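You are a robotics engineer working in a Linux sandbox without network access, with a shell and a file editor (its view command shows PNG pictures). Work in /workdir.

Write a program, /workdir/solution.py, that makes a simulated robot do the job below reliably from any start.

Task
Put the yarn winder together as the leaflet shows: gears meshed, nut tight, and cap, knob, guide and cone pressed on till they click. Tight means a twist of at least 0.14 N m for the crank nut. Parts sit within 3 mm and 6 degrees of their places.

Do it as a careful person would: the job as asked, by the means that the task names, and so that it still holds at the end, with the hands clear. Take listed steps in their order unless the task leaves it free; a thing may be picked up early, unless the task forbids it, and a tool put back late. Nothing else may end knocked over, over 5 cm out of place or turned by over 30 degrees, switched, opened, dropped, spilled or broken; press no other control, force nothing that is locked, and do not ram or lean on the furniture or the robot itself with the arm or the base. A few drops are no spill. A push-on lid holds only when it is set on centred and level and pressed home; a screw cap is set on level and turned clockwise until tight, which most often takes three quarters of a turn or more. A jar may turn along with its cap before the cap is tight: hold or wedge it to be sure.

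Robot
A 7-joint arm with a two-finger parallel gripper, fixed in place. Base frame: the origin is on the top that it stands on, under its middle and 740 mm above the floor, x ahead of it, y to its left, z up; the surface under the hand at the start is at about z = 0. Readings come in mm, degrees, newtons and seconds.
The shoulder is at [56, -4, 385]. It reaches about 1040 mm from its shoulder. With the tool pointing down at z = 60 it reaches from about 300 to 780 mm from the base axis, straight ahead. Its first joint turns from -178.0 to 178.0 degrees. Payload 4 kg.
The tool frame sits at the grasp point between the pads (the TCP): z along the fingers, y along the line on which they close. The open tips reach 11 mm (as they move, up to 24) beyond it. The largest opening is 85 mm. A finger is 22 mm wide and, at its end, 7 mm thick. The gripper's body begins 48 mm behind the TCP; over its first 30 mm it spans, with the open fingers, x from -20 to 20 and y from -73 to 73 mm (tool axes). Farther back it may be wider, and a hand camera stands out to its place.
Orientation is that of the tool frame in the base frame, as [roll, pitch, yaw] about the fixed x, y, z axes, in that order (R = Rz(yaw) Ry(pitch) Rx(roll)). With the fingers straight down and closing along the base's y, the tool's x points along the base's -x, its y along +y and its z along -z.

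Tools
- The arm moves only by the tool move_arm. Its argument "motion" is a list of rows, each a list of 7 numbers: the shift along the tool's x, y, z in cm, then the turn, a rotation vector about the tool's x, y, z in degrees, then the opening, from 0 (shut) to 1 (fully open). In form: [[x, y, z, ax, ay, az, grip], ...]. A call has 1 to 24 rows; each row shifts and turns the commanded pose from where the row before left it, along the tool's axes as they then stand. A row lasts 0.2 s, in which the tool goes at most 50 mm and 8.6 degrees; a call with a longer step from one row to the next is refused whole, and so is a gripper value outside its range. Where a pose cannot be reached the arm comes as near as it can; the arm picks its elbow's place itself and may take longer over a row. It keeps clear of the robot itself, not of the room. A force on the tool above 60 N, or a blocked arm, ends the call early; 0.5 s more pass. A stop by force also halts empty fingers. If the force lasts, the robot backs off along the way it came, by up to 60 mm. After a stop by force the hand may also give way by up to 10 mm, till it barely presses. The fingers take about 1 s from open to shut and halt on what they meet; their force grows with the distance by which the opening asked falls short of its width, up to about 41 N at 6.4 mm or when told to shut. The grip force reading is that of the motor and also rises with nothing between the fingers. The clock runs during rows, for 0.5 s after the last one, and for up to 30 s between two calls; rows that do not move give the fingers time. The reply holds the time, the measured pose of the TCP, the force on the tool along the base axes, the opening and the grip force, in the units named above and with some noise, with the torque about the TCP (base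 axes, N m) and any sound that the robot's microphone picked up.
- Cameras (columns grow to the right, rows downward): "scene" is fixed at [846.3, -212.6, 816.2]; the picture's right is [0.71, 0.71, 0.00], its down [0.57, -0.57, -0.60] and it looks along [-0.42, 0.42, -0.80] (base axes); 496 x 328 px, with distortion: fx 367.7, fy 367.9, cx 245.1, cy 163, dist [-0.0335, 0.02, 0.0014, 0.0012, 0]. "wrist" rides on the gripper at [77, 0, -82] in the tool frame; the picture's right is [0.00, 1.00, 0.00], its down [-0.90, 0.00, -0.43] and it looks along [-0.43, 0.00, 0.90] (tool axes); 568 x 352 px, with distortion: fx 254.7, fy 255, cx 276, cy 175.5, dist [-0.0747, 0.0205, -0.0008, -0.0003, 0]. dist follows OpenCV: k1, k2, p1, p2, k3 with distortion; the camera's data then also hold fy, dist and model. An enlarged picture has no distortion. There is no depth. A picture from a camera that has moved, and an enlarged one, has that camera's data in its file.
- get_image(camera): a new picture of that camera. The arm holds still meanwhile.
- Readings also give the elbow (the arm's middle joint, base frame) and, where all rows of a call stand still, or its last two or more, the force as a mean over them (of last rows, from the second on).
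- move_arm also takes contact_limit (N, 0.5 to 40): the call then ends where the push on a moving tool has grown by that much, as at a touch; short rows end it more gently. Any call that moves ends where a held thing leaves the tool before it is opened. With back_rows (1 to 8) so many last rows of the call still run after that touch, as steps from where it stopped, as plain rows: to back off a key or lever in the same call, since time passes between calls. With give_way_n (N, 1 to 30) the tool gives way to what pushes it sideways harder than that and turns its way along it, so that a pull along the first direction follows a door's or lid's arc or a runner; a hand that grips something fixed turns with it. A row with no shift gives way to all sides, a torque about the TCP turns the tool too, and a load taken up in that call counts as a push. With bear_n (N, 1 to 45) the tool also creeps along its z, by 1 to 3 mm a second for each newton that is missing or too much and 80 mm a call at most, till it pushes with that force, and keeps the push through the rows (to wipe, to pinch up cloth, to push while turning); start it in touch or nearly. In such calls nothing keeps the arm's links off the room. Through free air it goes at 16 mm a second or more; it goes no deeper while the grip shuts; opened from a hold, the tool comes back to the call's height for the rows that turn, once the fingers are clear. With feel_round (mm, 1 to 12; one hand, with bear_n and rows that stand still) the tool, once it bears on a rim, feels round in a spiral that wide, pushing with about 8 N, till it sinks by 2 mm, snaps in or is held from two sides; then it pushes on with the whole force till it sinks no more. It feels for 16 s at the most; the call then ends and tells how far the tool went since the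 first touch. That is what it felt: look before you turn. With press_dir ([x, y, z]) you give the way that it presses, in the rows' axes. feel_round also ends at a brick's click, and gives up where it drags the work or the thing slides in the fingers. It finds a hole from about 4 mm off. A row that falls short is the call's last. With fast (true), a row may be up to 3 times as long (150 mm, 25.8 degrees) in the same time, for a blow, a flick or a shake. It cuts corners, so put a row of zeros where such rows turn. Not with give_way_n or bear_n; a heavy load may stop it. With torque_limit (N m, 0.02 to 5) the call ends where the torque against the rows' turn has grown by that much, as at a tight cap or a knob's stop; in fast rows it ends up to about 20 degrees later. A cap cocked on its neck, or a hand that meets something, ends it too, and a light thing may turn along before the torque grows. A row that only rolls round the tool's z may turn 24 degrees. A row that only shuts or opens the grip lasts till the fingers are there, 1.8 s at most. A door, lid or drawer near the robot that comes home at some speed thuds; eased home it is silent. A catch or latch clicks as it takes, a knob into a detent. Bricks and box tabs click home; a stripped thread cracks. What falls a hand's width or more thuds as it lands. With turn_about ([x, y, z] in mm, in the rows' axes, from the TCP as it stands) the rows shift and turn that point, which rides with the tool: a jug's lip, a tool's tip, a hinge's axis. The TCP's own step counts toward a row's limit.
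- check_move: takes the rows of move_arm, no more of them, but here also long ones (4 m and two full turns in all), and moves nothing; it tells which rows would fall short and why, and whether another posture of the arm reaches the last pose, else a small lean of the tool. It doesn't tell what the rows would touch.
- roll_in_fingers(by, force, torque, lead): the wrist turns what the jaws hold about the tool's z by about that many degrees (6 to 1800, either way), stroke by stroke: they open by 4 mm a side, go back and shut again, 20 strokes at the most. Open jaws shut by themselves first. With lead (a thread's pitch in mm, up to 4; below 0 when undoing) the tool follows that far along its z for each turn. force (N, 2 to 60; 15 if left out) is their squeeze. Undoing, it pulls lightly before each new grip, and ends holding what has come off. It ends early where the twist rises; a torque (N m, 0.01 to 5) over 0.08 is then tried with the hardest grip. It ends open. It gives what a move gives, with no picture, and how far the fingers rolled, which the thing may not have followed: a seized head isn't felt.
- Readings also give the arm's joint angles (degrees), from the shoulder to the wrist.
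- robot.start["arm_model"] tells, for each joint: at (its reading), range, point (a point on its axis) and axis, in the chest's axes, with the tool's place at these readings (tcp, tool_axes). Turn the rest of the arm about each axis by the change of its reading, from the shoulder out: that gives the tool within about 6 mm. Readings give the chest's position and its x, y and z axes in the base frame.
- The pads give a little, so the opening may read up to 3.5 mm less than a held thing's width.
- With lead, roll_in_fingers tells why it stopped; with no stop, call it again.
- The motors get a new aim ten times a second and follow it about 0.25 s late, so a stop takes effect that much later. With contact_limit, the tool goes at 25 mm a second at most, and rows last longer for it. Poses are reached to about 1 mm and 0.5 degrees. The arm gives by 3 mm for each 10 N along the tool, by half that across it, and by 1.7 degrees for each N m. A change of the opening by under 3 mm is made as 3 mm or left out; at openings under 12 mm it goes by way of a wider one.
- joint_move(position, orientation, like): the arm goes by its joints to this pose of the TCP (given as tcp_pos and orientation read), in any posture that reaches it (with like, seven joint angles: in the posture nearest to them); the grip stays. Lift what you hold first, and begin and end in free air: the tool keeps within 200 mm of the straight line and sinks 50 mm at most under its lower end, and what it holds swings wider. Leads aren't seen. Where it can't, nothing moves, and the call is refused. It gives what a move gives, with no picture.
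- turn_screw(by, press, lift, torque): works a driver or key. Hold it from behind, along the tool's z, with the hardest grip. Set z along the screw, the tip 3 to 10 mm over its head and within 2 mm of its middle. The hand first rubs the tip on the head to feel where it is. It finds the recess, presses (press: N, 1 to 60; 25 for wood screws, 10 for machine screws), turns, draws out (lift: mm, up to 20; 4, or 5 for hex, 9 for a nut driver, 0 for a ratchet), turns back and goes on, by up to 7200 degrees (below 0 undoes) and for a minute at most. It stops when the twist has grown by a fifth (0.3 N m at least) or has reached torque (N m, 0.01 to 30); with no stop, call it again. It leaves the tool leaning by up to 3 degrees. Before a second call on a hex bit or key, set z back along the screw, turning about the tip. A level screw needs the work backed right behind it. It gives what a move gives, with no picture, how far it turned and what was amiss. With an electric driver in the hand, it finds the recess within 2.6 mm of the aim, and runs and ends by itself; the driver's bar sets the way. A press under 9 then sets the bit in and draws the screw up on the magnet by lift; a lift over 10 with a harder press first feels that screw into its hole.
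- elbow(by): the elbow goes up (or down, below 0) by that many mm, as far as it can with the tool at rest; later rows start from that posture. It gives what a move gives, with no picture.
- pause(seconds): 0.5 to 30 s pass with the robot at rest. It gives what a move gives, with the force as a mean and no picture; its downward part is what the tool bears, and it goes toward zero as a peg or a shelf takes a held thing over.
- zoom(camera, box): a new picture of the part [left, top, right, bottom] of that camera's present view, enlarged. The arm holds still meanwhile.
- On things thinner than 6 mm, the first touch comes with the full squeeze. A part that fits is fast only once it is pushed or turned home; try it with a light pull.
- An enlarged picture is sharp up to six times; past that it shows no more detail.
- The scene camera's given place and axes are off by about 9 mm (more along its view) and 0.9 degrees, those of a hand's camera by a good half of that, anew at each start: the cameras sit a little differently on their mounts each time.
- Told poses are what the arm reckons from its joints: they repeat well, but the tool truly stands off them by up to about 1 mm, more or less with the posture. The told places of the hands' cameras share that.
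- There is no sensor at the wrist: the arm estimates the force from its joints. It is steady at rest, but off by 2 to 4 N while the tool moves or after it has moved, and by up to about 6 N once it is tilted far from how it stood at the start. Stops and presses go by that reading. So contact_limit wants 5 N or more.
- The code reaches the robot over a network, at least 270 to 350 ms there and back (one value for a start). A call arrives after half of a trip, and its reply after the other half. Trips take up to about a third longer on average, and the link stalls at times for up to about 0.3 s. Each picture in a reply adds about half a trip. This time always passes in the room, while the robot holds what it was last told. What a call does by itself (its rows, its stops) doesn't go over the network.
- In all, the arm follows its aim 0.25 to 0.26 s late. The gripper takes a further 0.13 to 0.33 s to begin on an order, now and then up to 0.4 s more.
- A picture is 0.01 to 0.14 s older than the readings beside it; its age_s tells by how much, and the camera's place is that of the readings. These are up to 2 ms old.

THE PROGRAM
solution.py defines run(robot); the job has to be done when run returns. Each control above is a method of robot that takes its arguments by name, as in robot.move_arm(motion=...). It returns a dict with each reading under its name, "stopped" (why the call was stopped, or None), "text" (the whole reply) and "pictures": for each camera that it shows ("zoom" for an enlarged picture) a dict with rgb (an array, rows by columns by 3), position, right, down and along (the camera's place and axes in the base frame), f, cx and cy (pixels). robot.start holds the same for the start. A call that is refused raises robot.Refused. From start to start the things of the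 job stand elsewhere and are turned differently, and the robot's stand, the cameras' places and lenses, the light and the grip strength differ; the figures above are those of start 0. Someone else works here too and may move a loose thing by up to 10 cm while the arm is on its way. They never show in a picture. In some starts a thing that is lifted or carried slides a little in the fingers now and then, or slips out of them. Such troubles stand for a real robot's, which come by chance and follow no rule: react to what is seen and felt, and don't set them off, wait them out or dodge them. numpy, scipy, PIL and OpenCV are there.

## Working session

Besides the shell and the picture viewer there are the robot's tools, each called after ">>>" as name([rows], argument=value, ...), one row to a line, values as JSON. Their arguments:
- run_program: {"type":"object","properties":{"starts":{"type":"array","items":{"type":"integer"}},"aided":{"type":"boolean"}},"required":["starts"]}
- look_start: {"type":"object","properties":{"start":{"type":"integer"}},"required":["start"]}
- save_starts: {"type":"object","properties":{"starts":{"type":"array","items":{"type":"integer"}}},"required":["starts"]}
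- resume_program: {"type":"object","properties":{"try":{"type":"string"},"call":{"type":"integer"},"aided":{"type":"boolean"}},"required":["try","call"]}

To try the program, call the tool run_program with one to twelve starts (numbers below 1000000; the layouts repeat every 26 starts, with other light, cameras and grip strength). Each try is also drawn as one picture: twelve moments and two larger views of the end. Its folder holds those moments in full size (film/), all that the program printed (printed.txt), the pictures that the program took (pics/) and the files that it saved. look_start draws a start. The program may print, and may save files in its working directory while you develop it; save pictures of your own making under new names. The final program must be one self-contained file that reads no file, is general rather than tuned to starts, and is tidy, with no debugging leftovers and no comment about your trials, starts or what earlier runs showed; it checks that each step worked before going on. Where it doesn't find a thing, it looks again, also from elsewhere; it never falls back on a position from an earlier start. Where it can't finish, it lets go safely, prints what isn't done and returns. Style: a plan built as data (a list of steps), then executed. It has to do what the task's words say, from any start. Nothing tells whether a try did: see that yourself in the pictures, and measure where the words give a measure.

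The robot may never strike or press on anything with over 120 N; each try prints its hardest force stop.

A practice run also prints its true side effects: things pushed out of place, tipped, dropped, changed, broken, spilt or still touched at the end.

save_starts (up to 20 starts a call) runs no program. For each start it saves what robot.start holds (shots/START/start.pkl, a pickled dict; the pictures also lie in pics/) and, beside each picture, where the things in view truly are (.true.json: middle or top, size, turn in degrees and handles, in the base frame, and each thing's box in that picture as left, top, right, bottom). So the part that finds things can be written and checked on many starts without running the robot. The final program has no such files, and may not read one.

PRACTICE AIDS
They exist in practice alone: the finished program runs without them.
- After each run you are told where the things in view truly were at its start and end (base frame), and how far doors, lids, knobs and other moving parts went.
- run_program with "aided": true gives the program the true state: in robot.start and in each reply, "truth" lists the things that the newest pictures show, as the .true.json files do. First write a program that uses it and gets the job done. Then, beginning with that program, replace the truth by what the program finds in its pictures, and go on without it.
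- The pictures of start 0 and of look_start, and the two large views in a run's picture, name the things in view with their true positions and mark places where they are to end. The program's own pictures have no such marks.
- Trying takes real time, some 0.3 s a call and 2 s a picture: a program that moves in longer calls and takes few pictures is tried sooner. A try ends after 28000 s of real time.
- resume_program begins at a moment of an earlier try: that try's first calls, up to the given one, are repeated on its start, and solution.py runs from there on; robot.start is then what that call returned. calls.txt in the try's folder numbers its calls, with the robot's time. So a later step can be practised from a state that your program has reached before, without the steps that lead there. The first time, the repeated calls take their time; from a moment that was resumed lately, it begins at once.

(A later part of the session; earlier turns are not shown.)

```bash
cd /workdir && cat src/70_job.py; cat dev/under.py; cat dev/near2.py
```

```text
# ------------------------------------------------------------------------------------------ job

SPINS = np.arange(0, 360, 15)
NUT_PITCH, SNUG_TWIST, TIGHT_TWIST = 1.0, 0.2, 0.28
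HARDEST_PUSH = 36
TOLERANCE = 3
ATTEMPTS = 6
EASY, HOPELESS = 80, 1000


@dataclass(frozen=True, eq=False)
class Seat:
    """Where a part ends on its host, and how far above that it meets its post.

    `slants` bounds the hand's slant from the part's axis; `wishes` prices the part's SPINS.
    """
    part: Thing
    host: Thing
    place: np.ndarray
    entry: float
    slants: tuple = (0, 0)
    wishes: np.ndarray = field(default_factory=lambda: np.zeros(len(SPINS)))


class Job:
    """The steps of the job. Each checks its result and raises a Setback if that is amiss."""

    def __init__(self, robot):
        self.hand = Hand(robot)
        self.arm, self.camera, self.world = self.hand.arm, self.hand.camera, self.hand.world
        self.setbacks = 0

    @property
    def variation(self):
        """An angle by which to look from elsewhere after a setback."""
        return (0, 20, -20)[self.setbacks % 3]

    def survey(self):
        """Looks over the whole table from high up and finds the base."""
        arm, world = self.arm, self.world
        foot = SHOULDER * (1, 1, 0)
        out = (arm.pose[:3, 3] - foot) * (1, 1, 0)
        high = shifted(arm.aim, UP * max(0, 400 - arm.aim[2, 3]))
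        arm.opening = 0.0
        arm.go(high, shifted(high, -unit(out) * max(0, length(out) - 430)))
        spin, side = math.copysign(160, arm.joints[6]), math.copysign(1, out[1])
        views = []
        for bearing in side * (np.array([50, 0, -50]) + self.variation):
            lookout = frame(foot + turn(0, 0, bearing) @ (370, 0, 500), turn(0, 0, bearing + spin) @ DOWN)
            self.hand.swing(joints_for(lookout)[0])
            views.append(self.camera.wide())
        world.views += views
        self.camera.balance(views)
        find = max((world.recognise(view, BASE, point) for view in views for point in world.sightings(view, BASE)[:2]),
                   key=lambda find: find.score, default=Find())
        if find.score < 0.38 - 0.03 * self.setbacks:
            raise Setback('the base is nowhere to be seen')
        world.map_out(find.pose)

    def calibrate(self):
        """Measures the base from three sides, and with that how the camera truly sits on the hand."""
        world, camera, sides = self.world, self.camera, []
        for spin in np.array([110, 0, -110]) * math.copysign(1, self.arm.joints[6]) + self.variation:
            def wish(backs, joints):
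                return np.abs(joints[:, 6] - spin) + 60 * np.abs(backs[:, 2] - 0.85)

            self.hand.look_at(world.middle(BASE), 270, wish, BASE)
            world.views.append(camera.wide())
            find = world.recognise(world.views[-1], BASE, world.middle(BASE))
            if find.score > BASE.sure / 2:
                views = [camera.close(carry(find.pose, (x, 0, 25)), 60) for x in (-95, -10, 75)]
                find = fit(BASE, find.pose, views, (10, 10, 10, 1, 1, 3), reaches=(3, 2, 1, 0.6, 0.6))
                if find.score > BASE.sure:
                    sides.append((views, find.pose))
        if len(sides) < 3:
            raise Setback('the base could not be measured from all sides')
        for _ in range(3):
            base, misfit = camera.calibrate([(views[1], pose) for views, pose in sides], LANDMARKS)
            sides = [(views, fit(BASE, base, views, (1.5, 1.5, 1.5, 0.2, 0.2, 0.3), reaches=(2, 1, 0.6, 0.6)).pose)
                     for views, _ in sides]
        if misfit > 1:
            camera.error = frame()
            raise Setback('the views of the base disagree')
        world.map_out(base)

    def find_parts(self):
        """Finds every part, so that the hand can keep clear of them all."""
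        self.world.glance()
        if GUIDE in self.world.doubted:
            with contextlib.suppress(Setback):
                self.hand.seek(BLOCK)
        for thing in LOOSE:
            if thing.grip:
                self.hand.seek(thing)

    def clear_base(self, *spared):
        """Sets aside the parts that lie on the base or against it, as far as they can be taken."""
        world = self.world
        for part in LOOSE:
            if part.grip and part in world.poses and part not in (*world.fixed, *spared):
                feet = carry(inverse(world.poses[BASE]) @ world.poses[part], part.shape.cloud) * (1, 1, 0)
                if PLATE.distance(feet).min() < 8:
                    self.hand.set_aside(part)

    def home(self, seat):
        return self.world.poses[seat.host] @ seat.place

    def seating(self, seat, pose, room):
        """The best transfer of the part from the pose to its seat, or None."""
        targets = np.array([spun(self.home(seat), spin) for spin in SPINS])
        holds = picks(seat.part, pose, side_holds(seat.part, seat.slants), room, self.arm.joints, 300)
        return transfer(seat.part, pose, holds, targets, seat.wishes, room)

    def prospect(self, seat, pose, room):
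        """The cost of seating the part from the pose. If that cannot be done, it is a help that it can be stood up."""
        plan = self.seating(seat, pose, room)
        if plan:
            return plan.cost
        holds = picks(seat.part, pose, side_holds(seat.part, (0, 54)), room, self.arm.joints, 1)
        return HOPELESS + holds.costs.min(initial=HOPELESS)

    def detour(self, seat, pose, room):
        """The transfer that lays the part where its prospect is best, and that prospect."""
        best, least = None, math.inf
        for plan in itertools.islice(layings(seat.part, pose, room, self.arm.joints), 12):
            cost = self.prospect(seat, plan.target, room)
            if cost < least:
                best, least = plan, cost
            if least < EASY:
                break
        return best, least

    def choose_transfer(self, seat):
        """Plans how to bring the part to its seat; first moves it, or what hems it in, if that helps."""
        hand, world, part = self.hand, self.world, seat.part
        for attempt in range(5):
            hand.inspect(part)
            pose, room = world.poses[part], world.room(part)
            plan = self.seating(seat, pose, room)
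            if plan and (attempt or plan.cost < EASY):
                return plan
            detour, onward = self.detour(seat, pose, room)
            if plan and plan.cost < onward + 25:
                return plan
            if detour:
                hand.lay(detour)
            elif not hand.draw_out(part):
                neighbour = world.nearest_part(part, 60 + 40 * self.setbacks)
                if attempt and neighbour:
                    hand.set_aside(neighbour)
        raise Setback(f'there is no way to take the {part.name}')

    def height(self, seat):
        """How far the load is above its seat."""
        return self.hand.load_pose[2, 3] - self.home(seat)[2, 3]

    def thread(self, seat, target):
        """Lowers the load on to its post, feeling for the hole if need be. Gives the force read in free air."""
        hand, arm = self.hand, self.arm
        for search in (4, 8):
            hand.hover(target, seat.entry + 7)
            idle = arm.force
            arm.feel(shifted(target, -UP * 1.5) @ hand.load.hold, 8)
            hand.check_way(False)
            if self.height(seat) > seat.entry - 4:
                arm.creep([], 10, idle, feel_round=search)
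                hand.check_way(False)
            if self.height(seat) < seat.entry - 4:
                return idle
            hand.lift(HOVER)
        raise Setback(f'the {seat.part.name} does not go on to its post')

    def misturn(self, seat, pose):
        """The angle by which a part in this pose is turned from how its seat lies."""
        return heading(self.home(seat)[:3, :3].T @ pose[:3, 0])

    def perch(self, seat):
        """The pose of the part on its seat, turned as it is now."""
        return spun(self.home(seat), self.misturn(seat, self.world.poses[seat.part]))

    def height_seen(self, seat):
        """How far above its seat the camera shows the part on its post; infinite if it is not there."""
        world, part, pose = self.world, seat.part, self.perch(seat)
        view = world.portrait(part, carry(pose, part.shape.middle))
        find = max((fit(part, shifted(pose, UP * rise), [view], (0.5, 0.5, 4, 0.5, 0.5, 4), world.solids(part))
                    for rise in np.arange(0, seat.entry, 6)), key=lambda find: find.support)
        return find.pose[2, 3] - pose[2, 3] if find.score > part.sure / 2 else math.inf

    def check_seated(self, seat):
        """Checks by sight, if need be from a second side, that the part is on its seat."""
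        world, part = self.world, seat.part
        seen = self.height_seen(seat)
        if abs(seen) > TOLERANCE:
            self.hand.look_anew(part, world.middle(part), NEAR)
            seen = self.height_seen(seat)
        world.poses[part] = self.perch(seat)
        if seen == math.inf:
            world.lose(part, world.poses[part])
            raise Setback(f'the {part.name} is not on its post')
        if abs(seen) > TOLERANCE:
            world.poses[part] = shifted(world.poses[part], UP * seen)
            raise Setback(f'the {part.name} is {seen:.0f} mm off its seat')

    def release(self, seat, idle):
        self.hand.let_go(idle)
        self.check_seated(seat)

    def mesh(self, seat, idle):
        """Turns a gear to and fro under a light push until its teeth drop between those of its neighbour."""
        hand, arm = self.hand, self.arm
        for angle in (8, -16, 20, -24, 28, -32):
            if self.height(seat) < 1.5:
                break
            gear = arm.aim @ inverse(hand.load.hold)
            arm.creep([pose @ hand.load.hold for pose in line(gear, spun(gear, angle), swing=2)], 6, idle)
            hand.check_way(False)
            arm.feel(shifted(arm.aim, -UP * (self.height(seat) + 1.5)), 8)
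        if self.height(seat) > 6:
            hand.lift(seat.entry)
            raise Setback(f'the {seat.part.name} does not mesh')
        self.release(seat, idle)

    def press(self, seat, idle):
        """Presses harder and harder until the part clicks, and lets go."""
        for _ in range(20):
            push = (self.arm.force - idle)[2]
            if self.arm.clicks or push > HARDEST_PUSH or self.height(seat) < -8:
                break
            self.arm.bear(push + 12, idle)
        if not self.arm.clicks:
            self.hand.lift(seat.entry + HOVER)
            raise Setback(f'the {seat.part.name} does not click')
        self.hand.let_go(idle)

    def turn_in_place(self, seat, holds):
        """Grasps the part on its seat and turns it towards how the seat lies. Gives the force read before that."""
        hand, arm, world, part = self.hand, self.arm, self.world, seat.part
        pose = world.poses[part] = self.perch(seat)
        room = world.room(part)
        plan = swivel(part, pose, -self.misturn(seat, pose), picks(part, pose, holds, room, arm.joints, 30), room)
        hand.grasp(plan)
        idle = arm.force
        arm.follow([stage @ inverse(pose) @ arm.aim for stage in line(pose, plan.target, swing=5)])
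        hand.check_way(False)
        return idle

    def align(self, seat, idle):
        """Lets go of the guide to see how it faces, turns it as in the leaflet, and presses it in.

        Large turns are made from above, by its eye.
        """
        hand, world, part = self.hand, self.world, seat.part
        is_askew = self.setbacks < 3
        for turns in range(4):
            if not is_askew or self.arm.clicks or self.height(seat) > TOLERANCE:
                break
            hand.let_go(idle)
            world.poses[part] = self.perch(seat)
            hand.look_anew(part, world.middle(part), NEAR)
            world.examine(part, world.middle(part))
            is_askew = turns < 3 and abs(self.misturn(seat, world.poses[part])) > 8
            idle = self.turn_in_place(seat, EYE_HOLDS if is_askew else side_holds(part, seat.slants))
        self.press(seat, idle)

    def mount(self, seat, fasten):
        """Takes the part, lowers it on to its post, and leaves the rest to `fasten`."""
        hand, world = self.hand, self.world
        self.clear_base(seat.part)
        if seat.host is not BASE:
            hand.look_anew(seat.host, world.middle(seat.host), NEAR)
            world.resettle(seat.host)
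        plan = self.choose_transfer(seat)
        hand.take(plan)
        self.arm.clicks = 0
        fasten(self, seat, self.thread(seat, plan.target))
        world.fixed.add(seat.part)

    def tighten(self, seat):
        """Runs the nut down until it is snug, nips it tight, and checks by sight that it is down."""
        hand, arm, world = self.hand, self.arm, self.world
        width = NUT.grip.width
        poses = np.array([frame(UP * (6 + fingertip(width)), turn(0, 0, spin) @ DOWN) for spin in SPINS])
        nut, room = world.poses[NUT], world.room(NUT)
        costs = sum(crowding(spun(nut @ poses, stroke), width + PLAY, room) for stroke in (45, 90, 135))
        costs = costs + 0.2 * np.abs(joints_for(nut @ poses)[:, 6] - 90)
        holds = picks(NUT, nut, Holds(width, poses, costs), room, arm.joints, 1)
        if not len(holds.poses):
            raise Setback('the nut cannot be reached from above')
        hand.approach(NUT, width, holds.poses[0])
        for _ in range(6):
            is_tight = arm.screw(900, SNUG_TWIST, NUT_PITCH)
            if 'stopped' in arm.text:
                break
        if is_tight:
            arm.screw(30, TIGHT_TWIST, NUT_PITCH)
        arm.jaws(width + PLAY)
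        hand.withdraw()
        self.check_seated(seat)
        if not is_tight:
            raise Setback('the nut is not tight')

    def stand_clear(self):
        """Leaves what may still be in the fingers, and draws the hand well back from the winder."""
        for leave in (self.hand.park_load, self.hand.lower_load):
            with contextlib.suppress(Setback):
                if self.hand.load:
                    leave()
        with contextlib.suppress(Setback):
            if BASE in self.world.poses:
                self.hand.look_anew(BASE, self.world.middle(BASE), 380)

    def attempt(self, step):
        """Does the step, again and again if it meets setbacks. Tells whether it is done."""
        self.setbacks = 0
        while self.setbacks < ATTEMPTS:
            try:
                if self.hand.load:
                    self.hand.park_load()
                step.action(self, *step.arguments)
                return True
            except Setback as setback:
                print(f'{step.title}: {setback}')
                self.world.snags.append(self.hand.goal)
                self.setbacks += 1
        return False


@dataclass(frozen=True)
class Step:
    title: str
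    action: callable
    arguments: tuple = ()


def raised(pose, height):
    return pose @ frame(UP * height)


SMALL_GEAR_SEAT = Seat(SMALL_GEAR, BASE, raised(SPINDLE, 18), entry=32, slants=(0, 72))
IDLER_SEAT = Seat(IDLER, BASE, raised(AXLE, 18), entry=34.5)
CRANK_GEAR_SEAT = Seat(CRANK_GEAR, BASE, raised(CRANK, 18), entry=38, wishes=0.2 * np.abs(wrapped(SPINS + 45)))
NUT_START = Seat(NUT, BASE, raised(CRANK, 48.7), entry=7.3, slants=(0, 45))
NUT_SEAT = Seat(NUT, BASE, raised(CRANK, 42.3), entry=13.7)
CAP_SEAT = Seat(CAP, BASE, raised(AXLE, 43.2), entry=9.3, slants=(0, 45))
KNOB_SEAT = Seat(KNOB, CRANK_GEAR, CRANK_PIN, entry=16, slants=(0, 72))
GUIDE_SEAT = Seat(GUIDE, BASE, raised(SOCKET, 16.7), entry=19.3, slants=(54, 80),
                  wishes=np.where(SPINS, 0.1 * np.abs(wrapped(SPINS)), -50))
CONE_SEAT = Seat(CONE, BASE, raised(SPINDLE, 58), entry=14, slants=(0, 90))

PLAN = [
    Step('survey the table', Job.survey),
    Step('calibrate the camera', Job.calibrate),
    Step('find the parts', Job.find_parts),
    Step('put on the small gear', Job.mount, (SMALL_GEAR_SEAT, Job.mesh)),
    Step('mesh the idler gear', Job.mount, (IDLER_SEAT, Job.mesh)),
    Step('mesh the crank gear', Job.mount, (CRANK_GEAR_SEAT, Job.mesh)),
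    Step('put on the nut', Job.mount, (NUT_START, Job.release)),
    Step('tighten the nut', Job.tighten, (NUT_SEAT,)),
    Step('press on the cap', Job.mount, (CAP_SEAT, Job.press)),
    Step('press on the knob', Job.mount, (KNOB_SEAT, Job.press)),
    Step('press in the guide', Job.mount, (GUIDE_SEAT, Job.align)),
    Step('press on the cone', Job.mount, (CONE_SEAT, Job.press)),
]


def run(robot):
    job = Job(robot)
    for done, step in enumerate(PLAN):
        if not job.attempt(step):
            print('Not done:', ', '.join(step.title for step in PLAN[done:]))
            break
    job.stand_clear()


# ---- dev: slide a gear to the deck's edge, and forget that
_old_mount = Job.mount
_SHOVED = set()
def _mount(self, seat, fasten):
    part, hand, world, arm = seat.part, self.hand, self.world, self.arm
    if part in (IDLER, CRANK_GEAR, SMALL_GEAR) and not _SHOVED and DECK.distance(world.middle(part)) < 112:
        _SHOVED.add(part)
        hand.inspect(part)
        old = world.poses[part].copy(); room, below = world.room(part), world.room(part, DECK)
        rng = np.random.default_rng([int(self.camera.lens[0, 0] * 100)])
        for k in range(4000):
            pose = shifted(old, np.r_[rng.uniform(-120, 120, 2), 0])
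            q = np.abs(pose[:2, 3] - (22.5, 37.5)) - (107.5, 177.5); d = np.linalg.norm(np.maximum(q, 0)) + min(q.max(), 0)
            if not _DEPTH[0] < d < _DEPTH[1] or pose[0, 3] < 40 or pose[1, 3] > 170 and pose[0, 3] < 100 and world.poses[BASE][0, 3] > 440 or below.space(pose[None, :3, 3])[0] < part.shape.radius: continue
            out = drawing_out(part, pose, room, below, arm.joints)
            if not out: continue
            holds = picks(part, old, Holds(out.width, np.array([spun(out.hold, a) for a in range(0, 360, 15)]), np.zeros(24)), room, arm.joints, 1)
            if len(holds.poses): break
        else: raise RuntimeError('no shove')
        hand.take(Transfer(part, out.width, holds.poses[0], old, old, 0))
        hand.travel(shifted(out.target, UP * 24) @ out.hold); arm.go(shifted(out.target, UP * 8) @ out.hold)
        hand.check_way(arm.slide((pose - out.target)[:3, 3] - UP * 6, 8))
        hand.lower_load()
        print('SHOVED', part.name, old[:2, 3], pose[:2, 3], round(d))
        world.poses[part] = old; world.fallen.discard(part); _S['t_step'] = _S['t']
    _old_mount(self, seat, fasten)
Job.mount = _mount
PLAN = [replace(s, action=_mount) if s.action is _old_mount else s for s in PLAN]
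_DEPTH = (-14, 10)
_STOP = 'crank gear'
_STEP_LIMIT = 500
import sys,time; sys.path.insert(0,'/workdir')
from solution import *
np.set_printoptions(suppress=True, linewidth=200, precision=1)
class Cam: pass
w=World(Cam()); w.unknown[:]=BARE
room=w.room(); below=w.room(DECK)
part=IDLER
for xy in ((59,205),(59,190),(59,175)):
    pose=shifted(part.laid(np.eye(3)),np.array([*xy,0.]))
    H=side_holds(part,(0,180)); P=pose@H.poses; cloud=np.vstack(hand_clouds(H.width+PLAY))
    sl=np.degrees(np.arccos(-P[:,2,2])).round(); up=P[:,2,0]>0
    st=np.isfinite(strain(P)); so=room.clears(P@frame(-UP*STANDOFF),cloud,6,2); dd=DECK.distance(carry_each(P,cloud)).min(1)
    cr=np.isfinite(crowding(P,H.width+PLAY,below)); fo=np.isfinite(fouling(part,H.poses,H.width+PLAY))
    for s in sorted(set(sl)):
        for u in (0,1):
            m=(sl==s)&(up==u)
            if m.any() and 36<=s<=72:
                a=m&st&so
                print(xy,s,'cam up' if u else 'cam dn',m.sum(),'strain',(m&st).sum(),'crowd',(m&cr).sum(),'foul',(m&fo).sum(),'+standoff',a.sum(),'best deck',dd[a].max(initial=-99).round(1),'with all',dd[a&cr&fo].max(initial=-99).round(1))
```

```bash
cd /workdir && cp -r src /tmp/src_v4 && python3 dev/near2.py; cat dev/near.py; grep -n "DECK\|PILLARS" src/*.py
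```

```text
[0] (59, 205) 36.0 cam dn 48 strain 20 crowd 24 foul 48 +standoff 1 best deck 0.5 with all 0.5
[0] (59, 205) 36.0 cam up 48 strain 0 crowd 24 foul 48 +standoff 0 best deck -99.0 with all -99.0
[0] (59, 205) 45.0 cam dn 48 strain 22 crowd 24 foul 48 +standoff 4 best deck 5.6 with all 5.6
[0] (59, 205) 45.0 cam up 48 strain 2 crowd 24 foul 48 +standoff 0 best deck -99.0 with all -99.0
[0] (59, 205) 54.0 cam dn 48 strain 24 crowd 0 foul 48 +standoff 6 best deck 10.9 with all -99.0
[0] (59, 205) 54.0 cam up 48 strain 3 crowd 22 foul 48 +standoff 0 best deck -99.0 with all -99.0
[0] (59, 205) 63.0 cam dn 72 strain 37 crowd 0 foul 72 +standoff 15 best deck 18.3 with all -99.0
[0] (59, 205) 63.0 cam up 72 strain 4 crowd 33 foul 72 +standoff 0 best deck -99.0 with all -99.0
[0] (59, 205) 72.0 cam dn 72 strain 42 crowd 0 foul 72 +standoff 0 best deck -99.0 with all -99.0
[0] (59, 205) 72.0 cam up 72 strain 9 crowd 0 foul 72 +standoff 0 best deck -99.0 with all -99.0
[0] (59, 190) 36.0 cam dn 48 strain 20 crowd 22 foul 48 +standoff 0 best deck -99.0 with all -99.0
[0] (59, 190) 36.0 cam up 48 strain 0 crowd 22 foul 48 +standoff 0 best deck -99.0 with all -99.0
[0] (59, 190) 45.0 cam dn 48 strain 22 crowd 20 foul 48 +standoff 0 best deck -99.0 with all -99.0
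[0] (59, 190) 45.0 cam up 48 strain 2 crowd 20 foul 48 +standoff 0 best deck -99.0 with all -99.0
[0] (59, 190) 54.0 cam dn 48 strain 24 crowd 0 foul 48 +standoff 0 best deck -99.0 with all -99.0
[0] (59, 190) 54.0 cam up 48 strain 4 crowd 22 foul 48 +standoff 0 best deck -99.0 with all -99.0
[0] (59, 190) 63.0 cam dn 72 strain 38 crowd 0 foul 72 +standoff 5 best deck 10.6 with all -99.0
[0] (59, 190) 63.0 cam up 72 strain 5 crowd 33 foul 72 +standoff 0 best deck -99.0 with all -99.0
[0] (59, 190) 72.0 cam dn 72 strain 41 crowd 0 foul 72 +standoff 0 best deck -99.0 with all -99.0
[0] (59, 190) 72.0 cam up 72 strain 9 crowd 0 foul 72 +standoff 0 best deck -99.0 with all -99.0
[0] (59, 175) 36.0 cam dn 48 strain 20 crowd 18 foul 48 +standoff 0 best deck -99.0 with all -99.0
[0] (59, 175) 36.0 cam up 48 strain 2 crowd 18 foul 48 +standoff 0 best deck -99.0 with all -99.0
[0] (59, 175) 45.0 cam dn 48 strain 22 crowd 18 foul 48 +standoff 0 best deck -99.0 with all -99.0
[0] (59, 175) 45.0 cam up 48 strain 2 crowd 18 foul 48 +standoff 0 best deck -99.0 with all -99.0
[0] (59, 175) 54.0 cam dn 48 strain 23 crowd 0 foul 48 +standoff 0 best deck -99.0 with all -99.0
[0] (59, 175) 54.0 cam up 48 strain 3 crowd 18 foul 48 +standoff 0 best deck -99.0 with all -99.0
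[0] (59, 175) 63.0 cam dn 72 strain 35 crowd 0 foul 72 +standoff 0 best deck -99.0 with all -99.0
[0] (59, 175) 63.0 cam up 72 strain 5 crowd 27 foul 72 +standoff 0 best deck -99.0 with all -99.0
[0] (59, 175) 72.0 cam dn 72 strain 39 crowd 0 foul 72 +standoff 0 best deck -99.0 with all -99.0
[0] (59, 175) 72.0 cam up 72 strain 9 crowd 0 foul 72 +standoff 0 best deck -99.0 with all -99.0
import sys,time; sys.path.insert(0,'/workdir')
from solution import *
np.set_printoptions(suppress=True, linewidth=200, precision=1)
class Cam: pass
w=World(Cam()); w.unknown[:]=BARE
room=w.room(); below=w.room(DECK)
j=np.array([60,40,0,100,0,40,0.])
def tilt(p): return round(angle_between(p[:3,2],-UP))
for part,xys in ((IDLER,((64,281),(59,260),(59,245),(59,230),(59,215),(59,205),(59,195),(59,185),(20,205),(110,200))),(CRANK_GEAR,((151,233),(185,223),(189,195),(146,-229),(150,180),(135,170),(120,170),(110,180),(90,205),(120,-150),(100,-135))),(SMALL_GEAR,((140,200),(125,200)))):
    for xy in xys:
        pose=shifted(part.laid(np.eye(3)),np.array([*xy,0.]))
        up=picks(part,pose,side_holds(part,(0,0)),room,j,1); an=picks(part,pose,side_holds(part,(0,72)),room,j,1)
        t=time.time(); d=drawing_out(part,pose,room,below,j)
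        print(part.name,xy,'deck',round(float(DECK.distance(carry(pose,part.shape.middle)))),'upright',up.costs,'any',an.costs,'draw',d and (round(d.cost),tilt(pose@d.hold),(pose@d.hold)[:2,2],(d.target-pose)[:2,3],joints_for(pose@d.hold)[0].round()),round(time.time()-t,1))
src/10_shapes.py:240:DECK = box((-85, 130), (-140, 215), (70, 100))
src/10_shapes.py:241:PILLARS = Shape([], [drum(112, 0, 70), drum(55, 0, 440, at_x(60)), drum(30, 0, 900, frame((-45, 170, 0)))], step=6)
src/40_world.py:211:        return [DECK, *self.solids(*without, *self.doubted)]
src/40_world.py:220:        unknown[DECK.distance(self.ground + UP * DECK.pose[2, 3]) < 12] = BARE
src/40_world.py:224:        if DECK not in without:
src/40_world.py:225:            clouds.append(DECK.surface(6))
src/40_world.py:226:        return Room(unknown, [PILLARS.cloud, *clouds], self.snags)
src/40_world.py:284:        promise = (near - round_about) * np.minimum(table * 4, 1) * (PILLARS.solids[0].distance(points) > 20)
src/40_world.py:286:        peaks[peaks] = ~DECK.hides(points[peaks], view.eye[:3, 3])
src/50_plan.py:221:    gaps = DECK.distance(carry_each(poses[fits], cloud)).min(1)
src/50_plan.py:224:    shifts = np.outer((90, 70, 50), max(circle(16), key=lambda way: DECK.distance(middle + 80 * way)))
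src/60_hand.py:174:        if DECK.distance(world.middle(part)) > 80:
src/60_hand.py:176:        plan = drawing_out(part, pose, world.room(part), world.room(part, DECK), self.arm.joints)
```

```bash
cd /workdir && cat src/10_shapes.py
```

```text
# --------------------------------------------------------------------------------------- shapes

class Solid:
    """A box, or a cylinder about its z: what clearances and lines of sight are reckoned with."""

    def __init__(self, pose, half, is_round=False):
        self.pose, self.half, self.is_round = pose, np.array(half, float), is_round
        self.back = inverse(pose)
        rim = circle(16) if is_round else np.array([[1, 1, 0], [-1, 1, 0], [-1, -1, 0], [1, -1, 0]])
        self.corners = carry(pose, np.vstack([rim - UP, rim + UP]) * self.half)

    def moved(self, pose):
        return Solid(pose @ self.pose, self.half, self.is_round)

    def distance(self, points):
        local = np.abs(carry(self.back, points))
        if self.is_round:
            over = np.stack([np.hypot(local[..., 0], local[..., 1]) - self.half[0],
                             local[..., 2] - self.half[2]], -1)
        else:
            over = local - self.half
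        return np.linalg.norm(np.maximum(over, 0), axis=-1) + np.minimum(over.max(-1), 0)

    def hides(self, points, eye):
        """Whether the solid stands between each point and the eye."""
        origin = carry(self.back, eye)
        rays = carry(self.back, points) - origin + 1e-9
        ends = np.stack([(-self.half - origin) / rays, (self.half - origin) / rays])
        enter, leave = ends.min(0).max(-1), ends.max(0).min(-1)
        if self.is_round:
            a, b = (rays[:, :2] ** 2).sum(1), rays[:, :2] @ origin[:2]
            root = np.sqrt(np.maximum(b * b - a * (origin[:2] @ origin[:2] - self.half[0] ** 2), 0))
            enter, leave = np.maximum(enter, (-b - root) / a), np.minimum(leave, (root - b) / a)
        return np.maximum(enter, 0) < np.minimum(leave, 1 - 1.5 / np.linalg.norm(rays, axis=1))

    def surface(self, step):
        spans = [np.linspace(-h, h, math.ceil(2 * h / step) + 1) for h in self.half]
        if self.is_round:
            radius, top = self.half[0], self.half[2]
            rings = [(radius, z) for z in spans[2]]
            rings += [(r, z) for r in np.arange(radius - step, 0, -step) for z in (-top, top)]
            local = np.vstack([circle(math.ceil(6.3 * r / step) + 2) * r + UP * z for r, z in rings])
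        else:
            local = np.stack(np.meshgrid(*spans), -1).reshape(-1, 3)
            local = local[(np.abs(local) > self.half - 1e-6).any(1)]
        return carry(self.pose, local)


def box(xs, ys, zs, pose=frame()):
    spans = np.array([xs, ys, zs], float)
    return Solid(pose @ frame(spans.mean(1)), np.abs(spans[:, 1] - spans[:, 0]) / 2)


def drum(radius, low, high, pose=frame()):
    return Solid(pose @ frame(UP * (low + high) / 2), (radius, radius, (high - low) / 2), True)


class Lathe:
    """A turned form. Its profile lists (radius, height): outwards, up the side, and inwards."""

    def __init__(self, profile, pose=frame(), lowest_edge=-1.0):
        self.profile, self.pose, self.back = np.array(profile, float), pose, inverse(pose)
        self.steps = np.diff(self.profile, axis=0)
        normals = unit(self.steps[:, ::-1] * (1, -1))
        points, tangents, sides, marks = [], [], [], []
        for i, (radius, z) in enumerate(self.profile[1:-1]):
            if z >= lowest_edge:
                rim = circle(int(np.clip(3.2 * radius, 14, 64)))
                points.append(rim * radius + UP * z)
                tangents.append(np.cross(UP, rim))
                sides.append(np.stack([rim * n[0] + UP * n[1] for n in normals[i:i + 2]], 1))
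                marks.append(np.full(len(rim), normals[i] @ normals[i + 1] < 0.8))
        self.rims = [np.concatenate(part) for part in (points, tangents, sides, marks)]
        self.walls = np.array([(*(start + step * t), step[0] / step[1])
                               for start, step in zip(self.profile, self.steps)
                               if step[1] > 1.4 and start[1] >= lowest_edge
                               for t in (np.arange(0.5, step[1] / 2.2) * 2.2 / step[1])]).reshape(-1, 3)

    def edges(self, eye):
        """Points, tangents and outward normals (zero at a crease) of the edges that face the eye."""
        eye = carry(self.back, eye)
        points, tangents, outward = facing_edges(*self.rims, eye)
        radius, z, slope = self.walls.T
        cosine = (radius + slope * (eye[2] - z)) / (math.hypot(eye[0], eye[1]) + 1e-9)
        seen = np.abs(cosine) < 1
        for side in (-1, 1):
            angle = math.atan2(eye[1], eye[0]) + side * np.arccos(cosine[seen])
            out = np.c_[np.cos(angle), np.sin(angle), 0 * angle]
            points = np.vstack([points, out * radius[seen, None] + UP * z[seen, None]])
            tangents = np.vstack([tangents, out * slope[seen, None] + UP])
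            outward = np.vstack([outward, out])
        axes = self.pose[:3, :3].T
        return carry(self.pose, points), tangents @ axes, outward @ axes

    def contains(self, points):
        local = carry(self.back, points)
        radius, z = np.hypot(local[..., 0], local[..., 1]), local[..., 2]
        inside = np.zeros(z.shape, bool)
        for (r0, z0), (dr, dz) in zip(self.profile, self.steps):
            if dz:
                inside ^= ((z0 > z) != (z0 + dz > z)) & (radius + 0.15 * np.sign(dz) < r0 + (z - z0) * dr / dz)
        return inside


class Slab:
    """A box with rounded edges; those that do not lie on the table are fitted."""

    def __init__(self, solid, rounding=0.0, step=6.0):
        self.core, self.rounding = Solid(solid.pose, solid.half - rounding), rounding
        half, rows = self.core.half, []
        for along, a, b in ((0, 1, 2), (1, 0, 2), (2, 0, 1)):
            for side_a, side_b in itertools.product((-1, 1), (1,) if along < 2 else (-1, 1)):
                tangent, normals = np.eye(3)[along], np.eye(3)[[a, b]] * [[side_a], [side_b]]
                rows += [(normals.sum(0) * half + tangent * t, tangent, normals)
                         for t in np.arange(step / 2 - half[along], half[along] - 2, step)]
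        points, tangents, sides = map(np.array, zip(*rows))
        axes = solid.pose[:3, :3].T
        self.rims = carry(solid.pose, points), tangents @ axes, sides @ axes, np.zeros(len(rows), bool)

    def edges(self, eye):
        points, tangents, outward = facing_edges(*self.rims, eye)
        across = unit(np.cross(points - eye, tangents))
        return points + across * np.sign((across * outward).sum(1))[:, None] * self.rounding, tangents, outward

    def contains(self, points):
        return self.core.distance(points) < self.rounding - 0.2


class Wire:
    """A bent rod about a line of points."""

    def __init__(self, points, radius):
        self.points, self.tangents, self.radius = points, unit(np.gradient(points, axis=0)), radius

    def edges(self, eye):
        across = unit(np.cross(self.points - eye, self.tangents))
        outward = np.vstack([across, -across])
        return np.tile(self.points, (2, 1)) + outward * self.radius, np.tile(self.tangents, (2, 1)), outward

    def contains(self, points):
        return np.linalg.norm(points[..., None, :] - self.points, axis=-1).min(-1) < self.radius - 0.2


def facing_edges(points, tangents, sides, creased, eye):
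    facing = np.einsum('nsk,nk->ns', sides, eye - points) > 0
    outline = facing[:, 0] != facing[:, 1]
    seen = outline | (facing[:, 0] & creased)
    return points[seen], tangents[seen], (unit(sides.sum(1)) * outline[:, None])[seen]


class Shape:
    """A rigid thing: exact `forms` for fitting its edges, and `solids` for its bulk."""

    def __init__(self, forms, solids, step=3.0):
        self.forms, self.solids = forms, solids
        self.bulk = [solid for solid in solids if solid.half[:2].min() > 4.8]
        self.bulk.sort(key=lambda solid: -solid.half.prod())
        self.cloud = np.vstack([solid.surface(step) for solid in solids])
        self.middle = (self.cloud.min(0) + self.cloud.max(0)) / 2
        self.radius = np.linalg.norm(self.cloud - self.middle, axis=1).max()

    def edges(self, eye):
        """The edges that the shape does not hide itself: points, tangents, outward normals."""
        points, tangents, outward = map(np.vstack, zip(*(form.edges(eye) for form in self.forms)))
        reach = np.cumsum(np.linspace(0.8, 3.0, 40))
        rays = points[:, None] + unit(eye - points)[:, None] * reach[reach < 2 * self.radius, None]
        seen = ~np.any([form.contains(rays).any(1) for form in self.forms], axis=0)
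        return points[seen], tangents[seen], outward[seen]


def rounded_top(radius, top, rounding):
    return [(radius - rounding * (1 - math.cos(a)), top - rounding * (1 - math.sin(a)))
            for a in np.radians([0, 30, 60, 90])] + [(0, top)]


def bore_mouth(radius, depth):
    return [(0, depth), (radius, depth), (radius, 1.1), (radius + 1.1, 0)]


def pin(radius, low, top):
    return [(radius, low), (radius, top - 1.1), (radius - 1.1, top), (0, top)]


def wheel(root, hub, *extras):
    profile = [(5.15, 0), (root, 0), (root, 10), (hub, 10), (hub, 24), (6.2, 24), (5.15, 22.9), (5.15, 0)]
    return Shape([Lathe(profile, lowest_edge=8)], [drum(root + 4.6, 0, 10), drum(hub, 10, 24), *extras])


def at_x(x):
    return frame((x, 0, 0))


# The base's frame lies on the table under the idler's axle; its x points to the crank's axle.
SOCKET, SPINDLE, AXLE, CRANK = at_x(-120.4), at_x(-45.4), at_x(0), at_x(67.8)
WASHER = [(0, 16), (10, 16), (10, 18)]
PLATE = box((-137.7, 116.8), (-37.5, 37.5), (0, 16))
TABS = [box((x - 12, x + 12), (side * 36, side * 59.5), (0, 3)) for x in (-84.5, 70) for side in (-1, 1)]
BASE_SHAPE = Shape(
    [Lathe(WASHER + pin(4, 18, 50), SPINDLE), Lathe(WASHER + pin(5, 18, 52.5), AXLE),
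     Lathe(WASHER + [(5, 18), (5, 42)] + pin(2.95, 42, 56), CRANK),
     Lathe([(0, 16), (10.9, 16), (10.9, 36), (6.2, 36), (4.7, 34.5), (4.7, 18), (0, 18)], SOCKET),
     Slab(PLATE, 3.5)],
    [PLATE, *TABS, drum(4, 16, 50, SPINDLE), drum(5, 16, 52.5, AXLE), drum(5, 16, 42, CRANK),
     drum(3, 42, 56, CRANK), drum(11, 16, 36, SOCKET)], step=4)

LANDMARKS = np.vstack([PLATE.corners[4:], [(-120.4, 0, 36), (-45.4, 0, 50), (0, 0, 52.5), (67.8, 0, 56)]])

BLOCK_BODY = box((-75, 75), (-40, 40), (0, 20))
BLOCK_HOLES = [frame((x, 0, 4)) for x in (-49.5, 49.5)]
BLOCK_SHAPE = Shape([Slab(BLOCK_BODY)], [BLOCK_BODY, drum(5, 20, 33, at_x(-35)), drum(5, 20, 33, at_x(35))], step=4)

# The leaflet's frame lies under the middle of its lower edge; it leans back towards +y.
LEAFLET_SHAPE = Shape([], [box((-212, 212), (0, 297), (-3, 0), frame(axes=turn(63.5, 0, 0))),
                           box((-212, 212), (0, 195), (0, 3)), box((-212, 212), (135, 195), (0, 265))], step=6)

CRANK_PIN = frame((28, 0, 10))
BARREL = frame((0, 0, 24), turn(0, 22, 0))
PIGTAIL = np.array([(8.8 * math.sin(a), 0.88 * a, 120.3 - 8.8 * math.cos(a)) for a in np.linspace(0.15, 7.5, 40)])

SMALL_GEAR_SHAPE = Shape(
    [Lathe([(0, 0), (14.9, 0), (14.9, 10), (9.5, 10), (9.5, 40)] + pin(5, 40, 54), lowest_edge=8)],
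    [drum(19.5, 0, 10), drum(9.5, 10, 40), drum(5, 40, 54)])
IDLER_SHAPE = wheel(24.9, 9.5)
CRANK_GEAR_SHAPE = wheel(37.2, 10.8, drum(3.5, 0, 16, CRANK_PIN))
PIN_SHAPE = Shape([Lathe([(0, 0)] + pin(3.35, 0, 16))], [drum(3.4, 0, 16)])
NUT_SHAPE = Shape([Lathe([(3.2, 0), (8, 0), (8, 3.5), (12.8, 3.5), (12.8, 14.5), (3.2, 14.5), (3.2, 0)])],
                  [drum(13, 0, 15)])
CAP_SHAPE = Shape([Lathe(bore_mouth(5, 10) + [(9, 0)] + rounded_top(9, 15, 2.8))], [drum(9, 0, 15)])
KNOB_SHAPE = Shape([Lathe(bore_mouth(3.7, 15) + [(8.45, 0)] + rounded_top(8.45, 40, 3.8))], [drum(8.5, 0, 40)])
EYE_SHAPE = Shape([Wire(PIGTAIL, 1.5)], [box((-11, 11), (-1, 8), (109, 131))])
GUIDE_SHAPE = Shape(
    [Lathe([(0, 0), (3.4, 0), (4.5, 1.1), (4.5, 16), (8, 16), (8, 49), (3.5, 55), (1.7, 55), (1.7, 109), (0, 109)])],
    [drum(4.5, 0, 16), drum(8, 16, 53), drum(1.8, 53, 109), *EYE_SHAPE.solids])
CONE_SHAPE = Shape(
    [Lathe([(0, 0), (41.8, 0), (41.8, 4.1), (17.8, 4.1), (14.6, 83), (16, 84), (16, 88), (14, 90), (0, 90)], BARREL),
     Lathe(bore_mouth(5.2, 13) + [(10.45, 0), (10.45, 28), (0, 28)])],
    [drum(42, 0, 4, BARREL), drum(17.3, 4, 44, BARREL), drum(15.8, 44, 90, BARREL), drum(10.5, 0, 24)])

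# The robot's stand: a deck that overhangs the table, and its foot, the arm's column and the camera mast.
DECK = box((-85, 130), (-140, 215), (70, 100))
PILLARS = Shape([], [drum(112, 0, 70), drum(55, 0, 440, at_x(60)), drum(30, 0, 900, frame((-45, 170, 0)))], step=6)


def fingertip(gap):
    """How far the fingertips reach beyond the TCP at this opening."""
    return 11 + 0.95 * (math.sqrt(57.1 ** 2 - (gap / 2 - 5) ** 2) - 43)


def fingers(gap):
    """The fingers at this opening, in the tool's frame; the first four solids are their tips."""
    half, tip = gap / 2, fingertip(gap)
    link = frame((0, half + 25, tip - 51), turn(-140 - 1.1 * half, 0, 0))
    finger = [box((-11, 11), (half, half + 7.5), (tip - 38, tip)),
              box((-11, 11), (half, half + 12.5), (tip - 42, tip - 6)),
              box((-19, 19), (half + 2, half + 16), (-70, tip - 39)),
              box((-14, 14), (half + 2, half + 30), (tip - 60, tip - 42)),
              box((-14, 14), (-8, 8), (-6, 55), link)]
    both = [solid.moved(spun(frame(), angle)) for solid in finger for angle in (0, 180)]
    return both + [box((-20, 20), (-62, 62), (-95, -60))]


WRIST = [drum(40, -110, -64), drum(47, -345, -100), box((-68, -35), (-22, 22), (-135, -75)),
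         box((-17, 17), (-25, 25), (-38, 2), frame((77, 0, -82), turn(0, -25.5, 0))),
         box((30, 80), (-15, 15), (-135, -98)), box((30, 85), (-50, 50), (-195, -135))]
```

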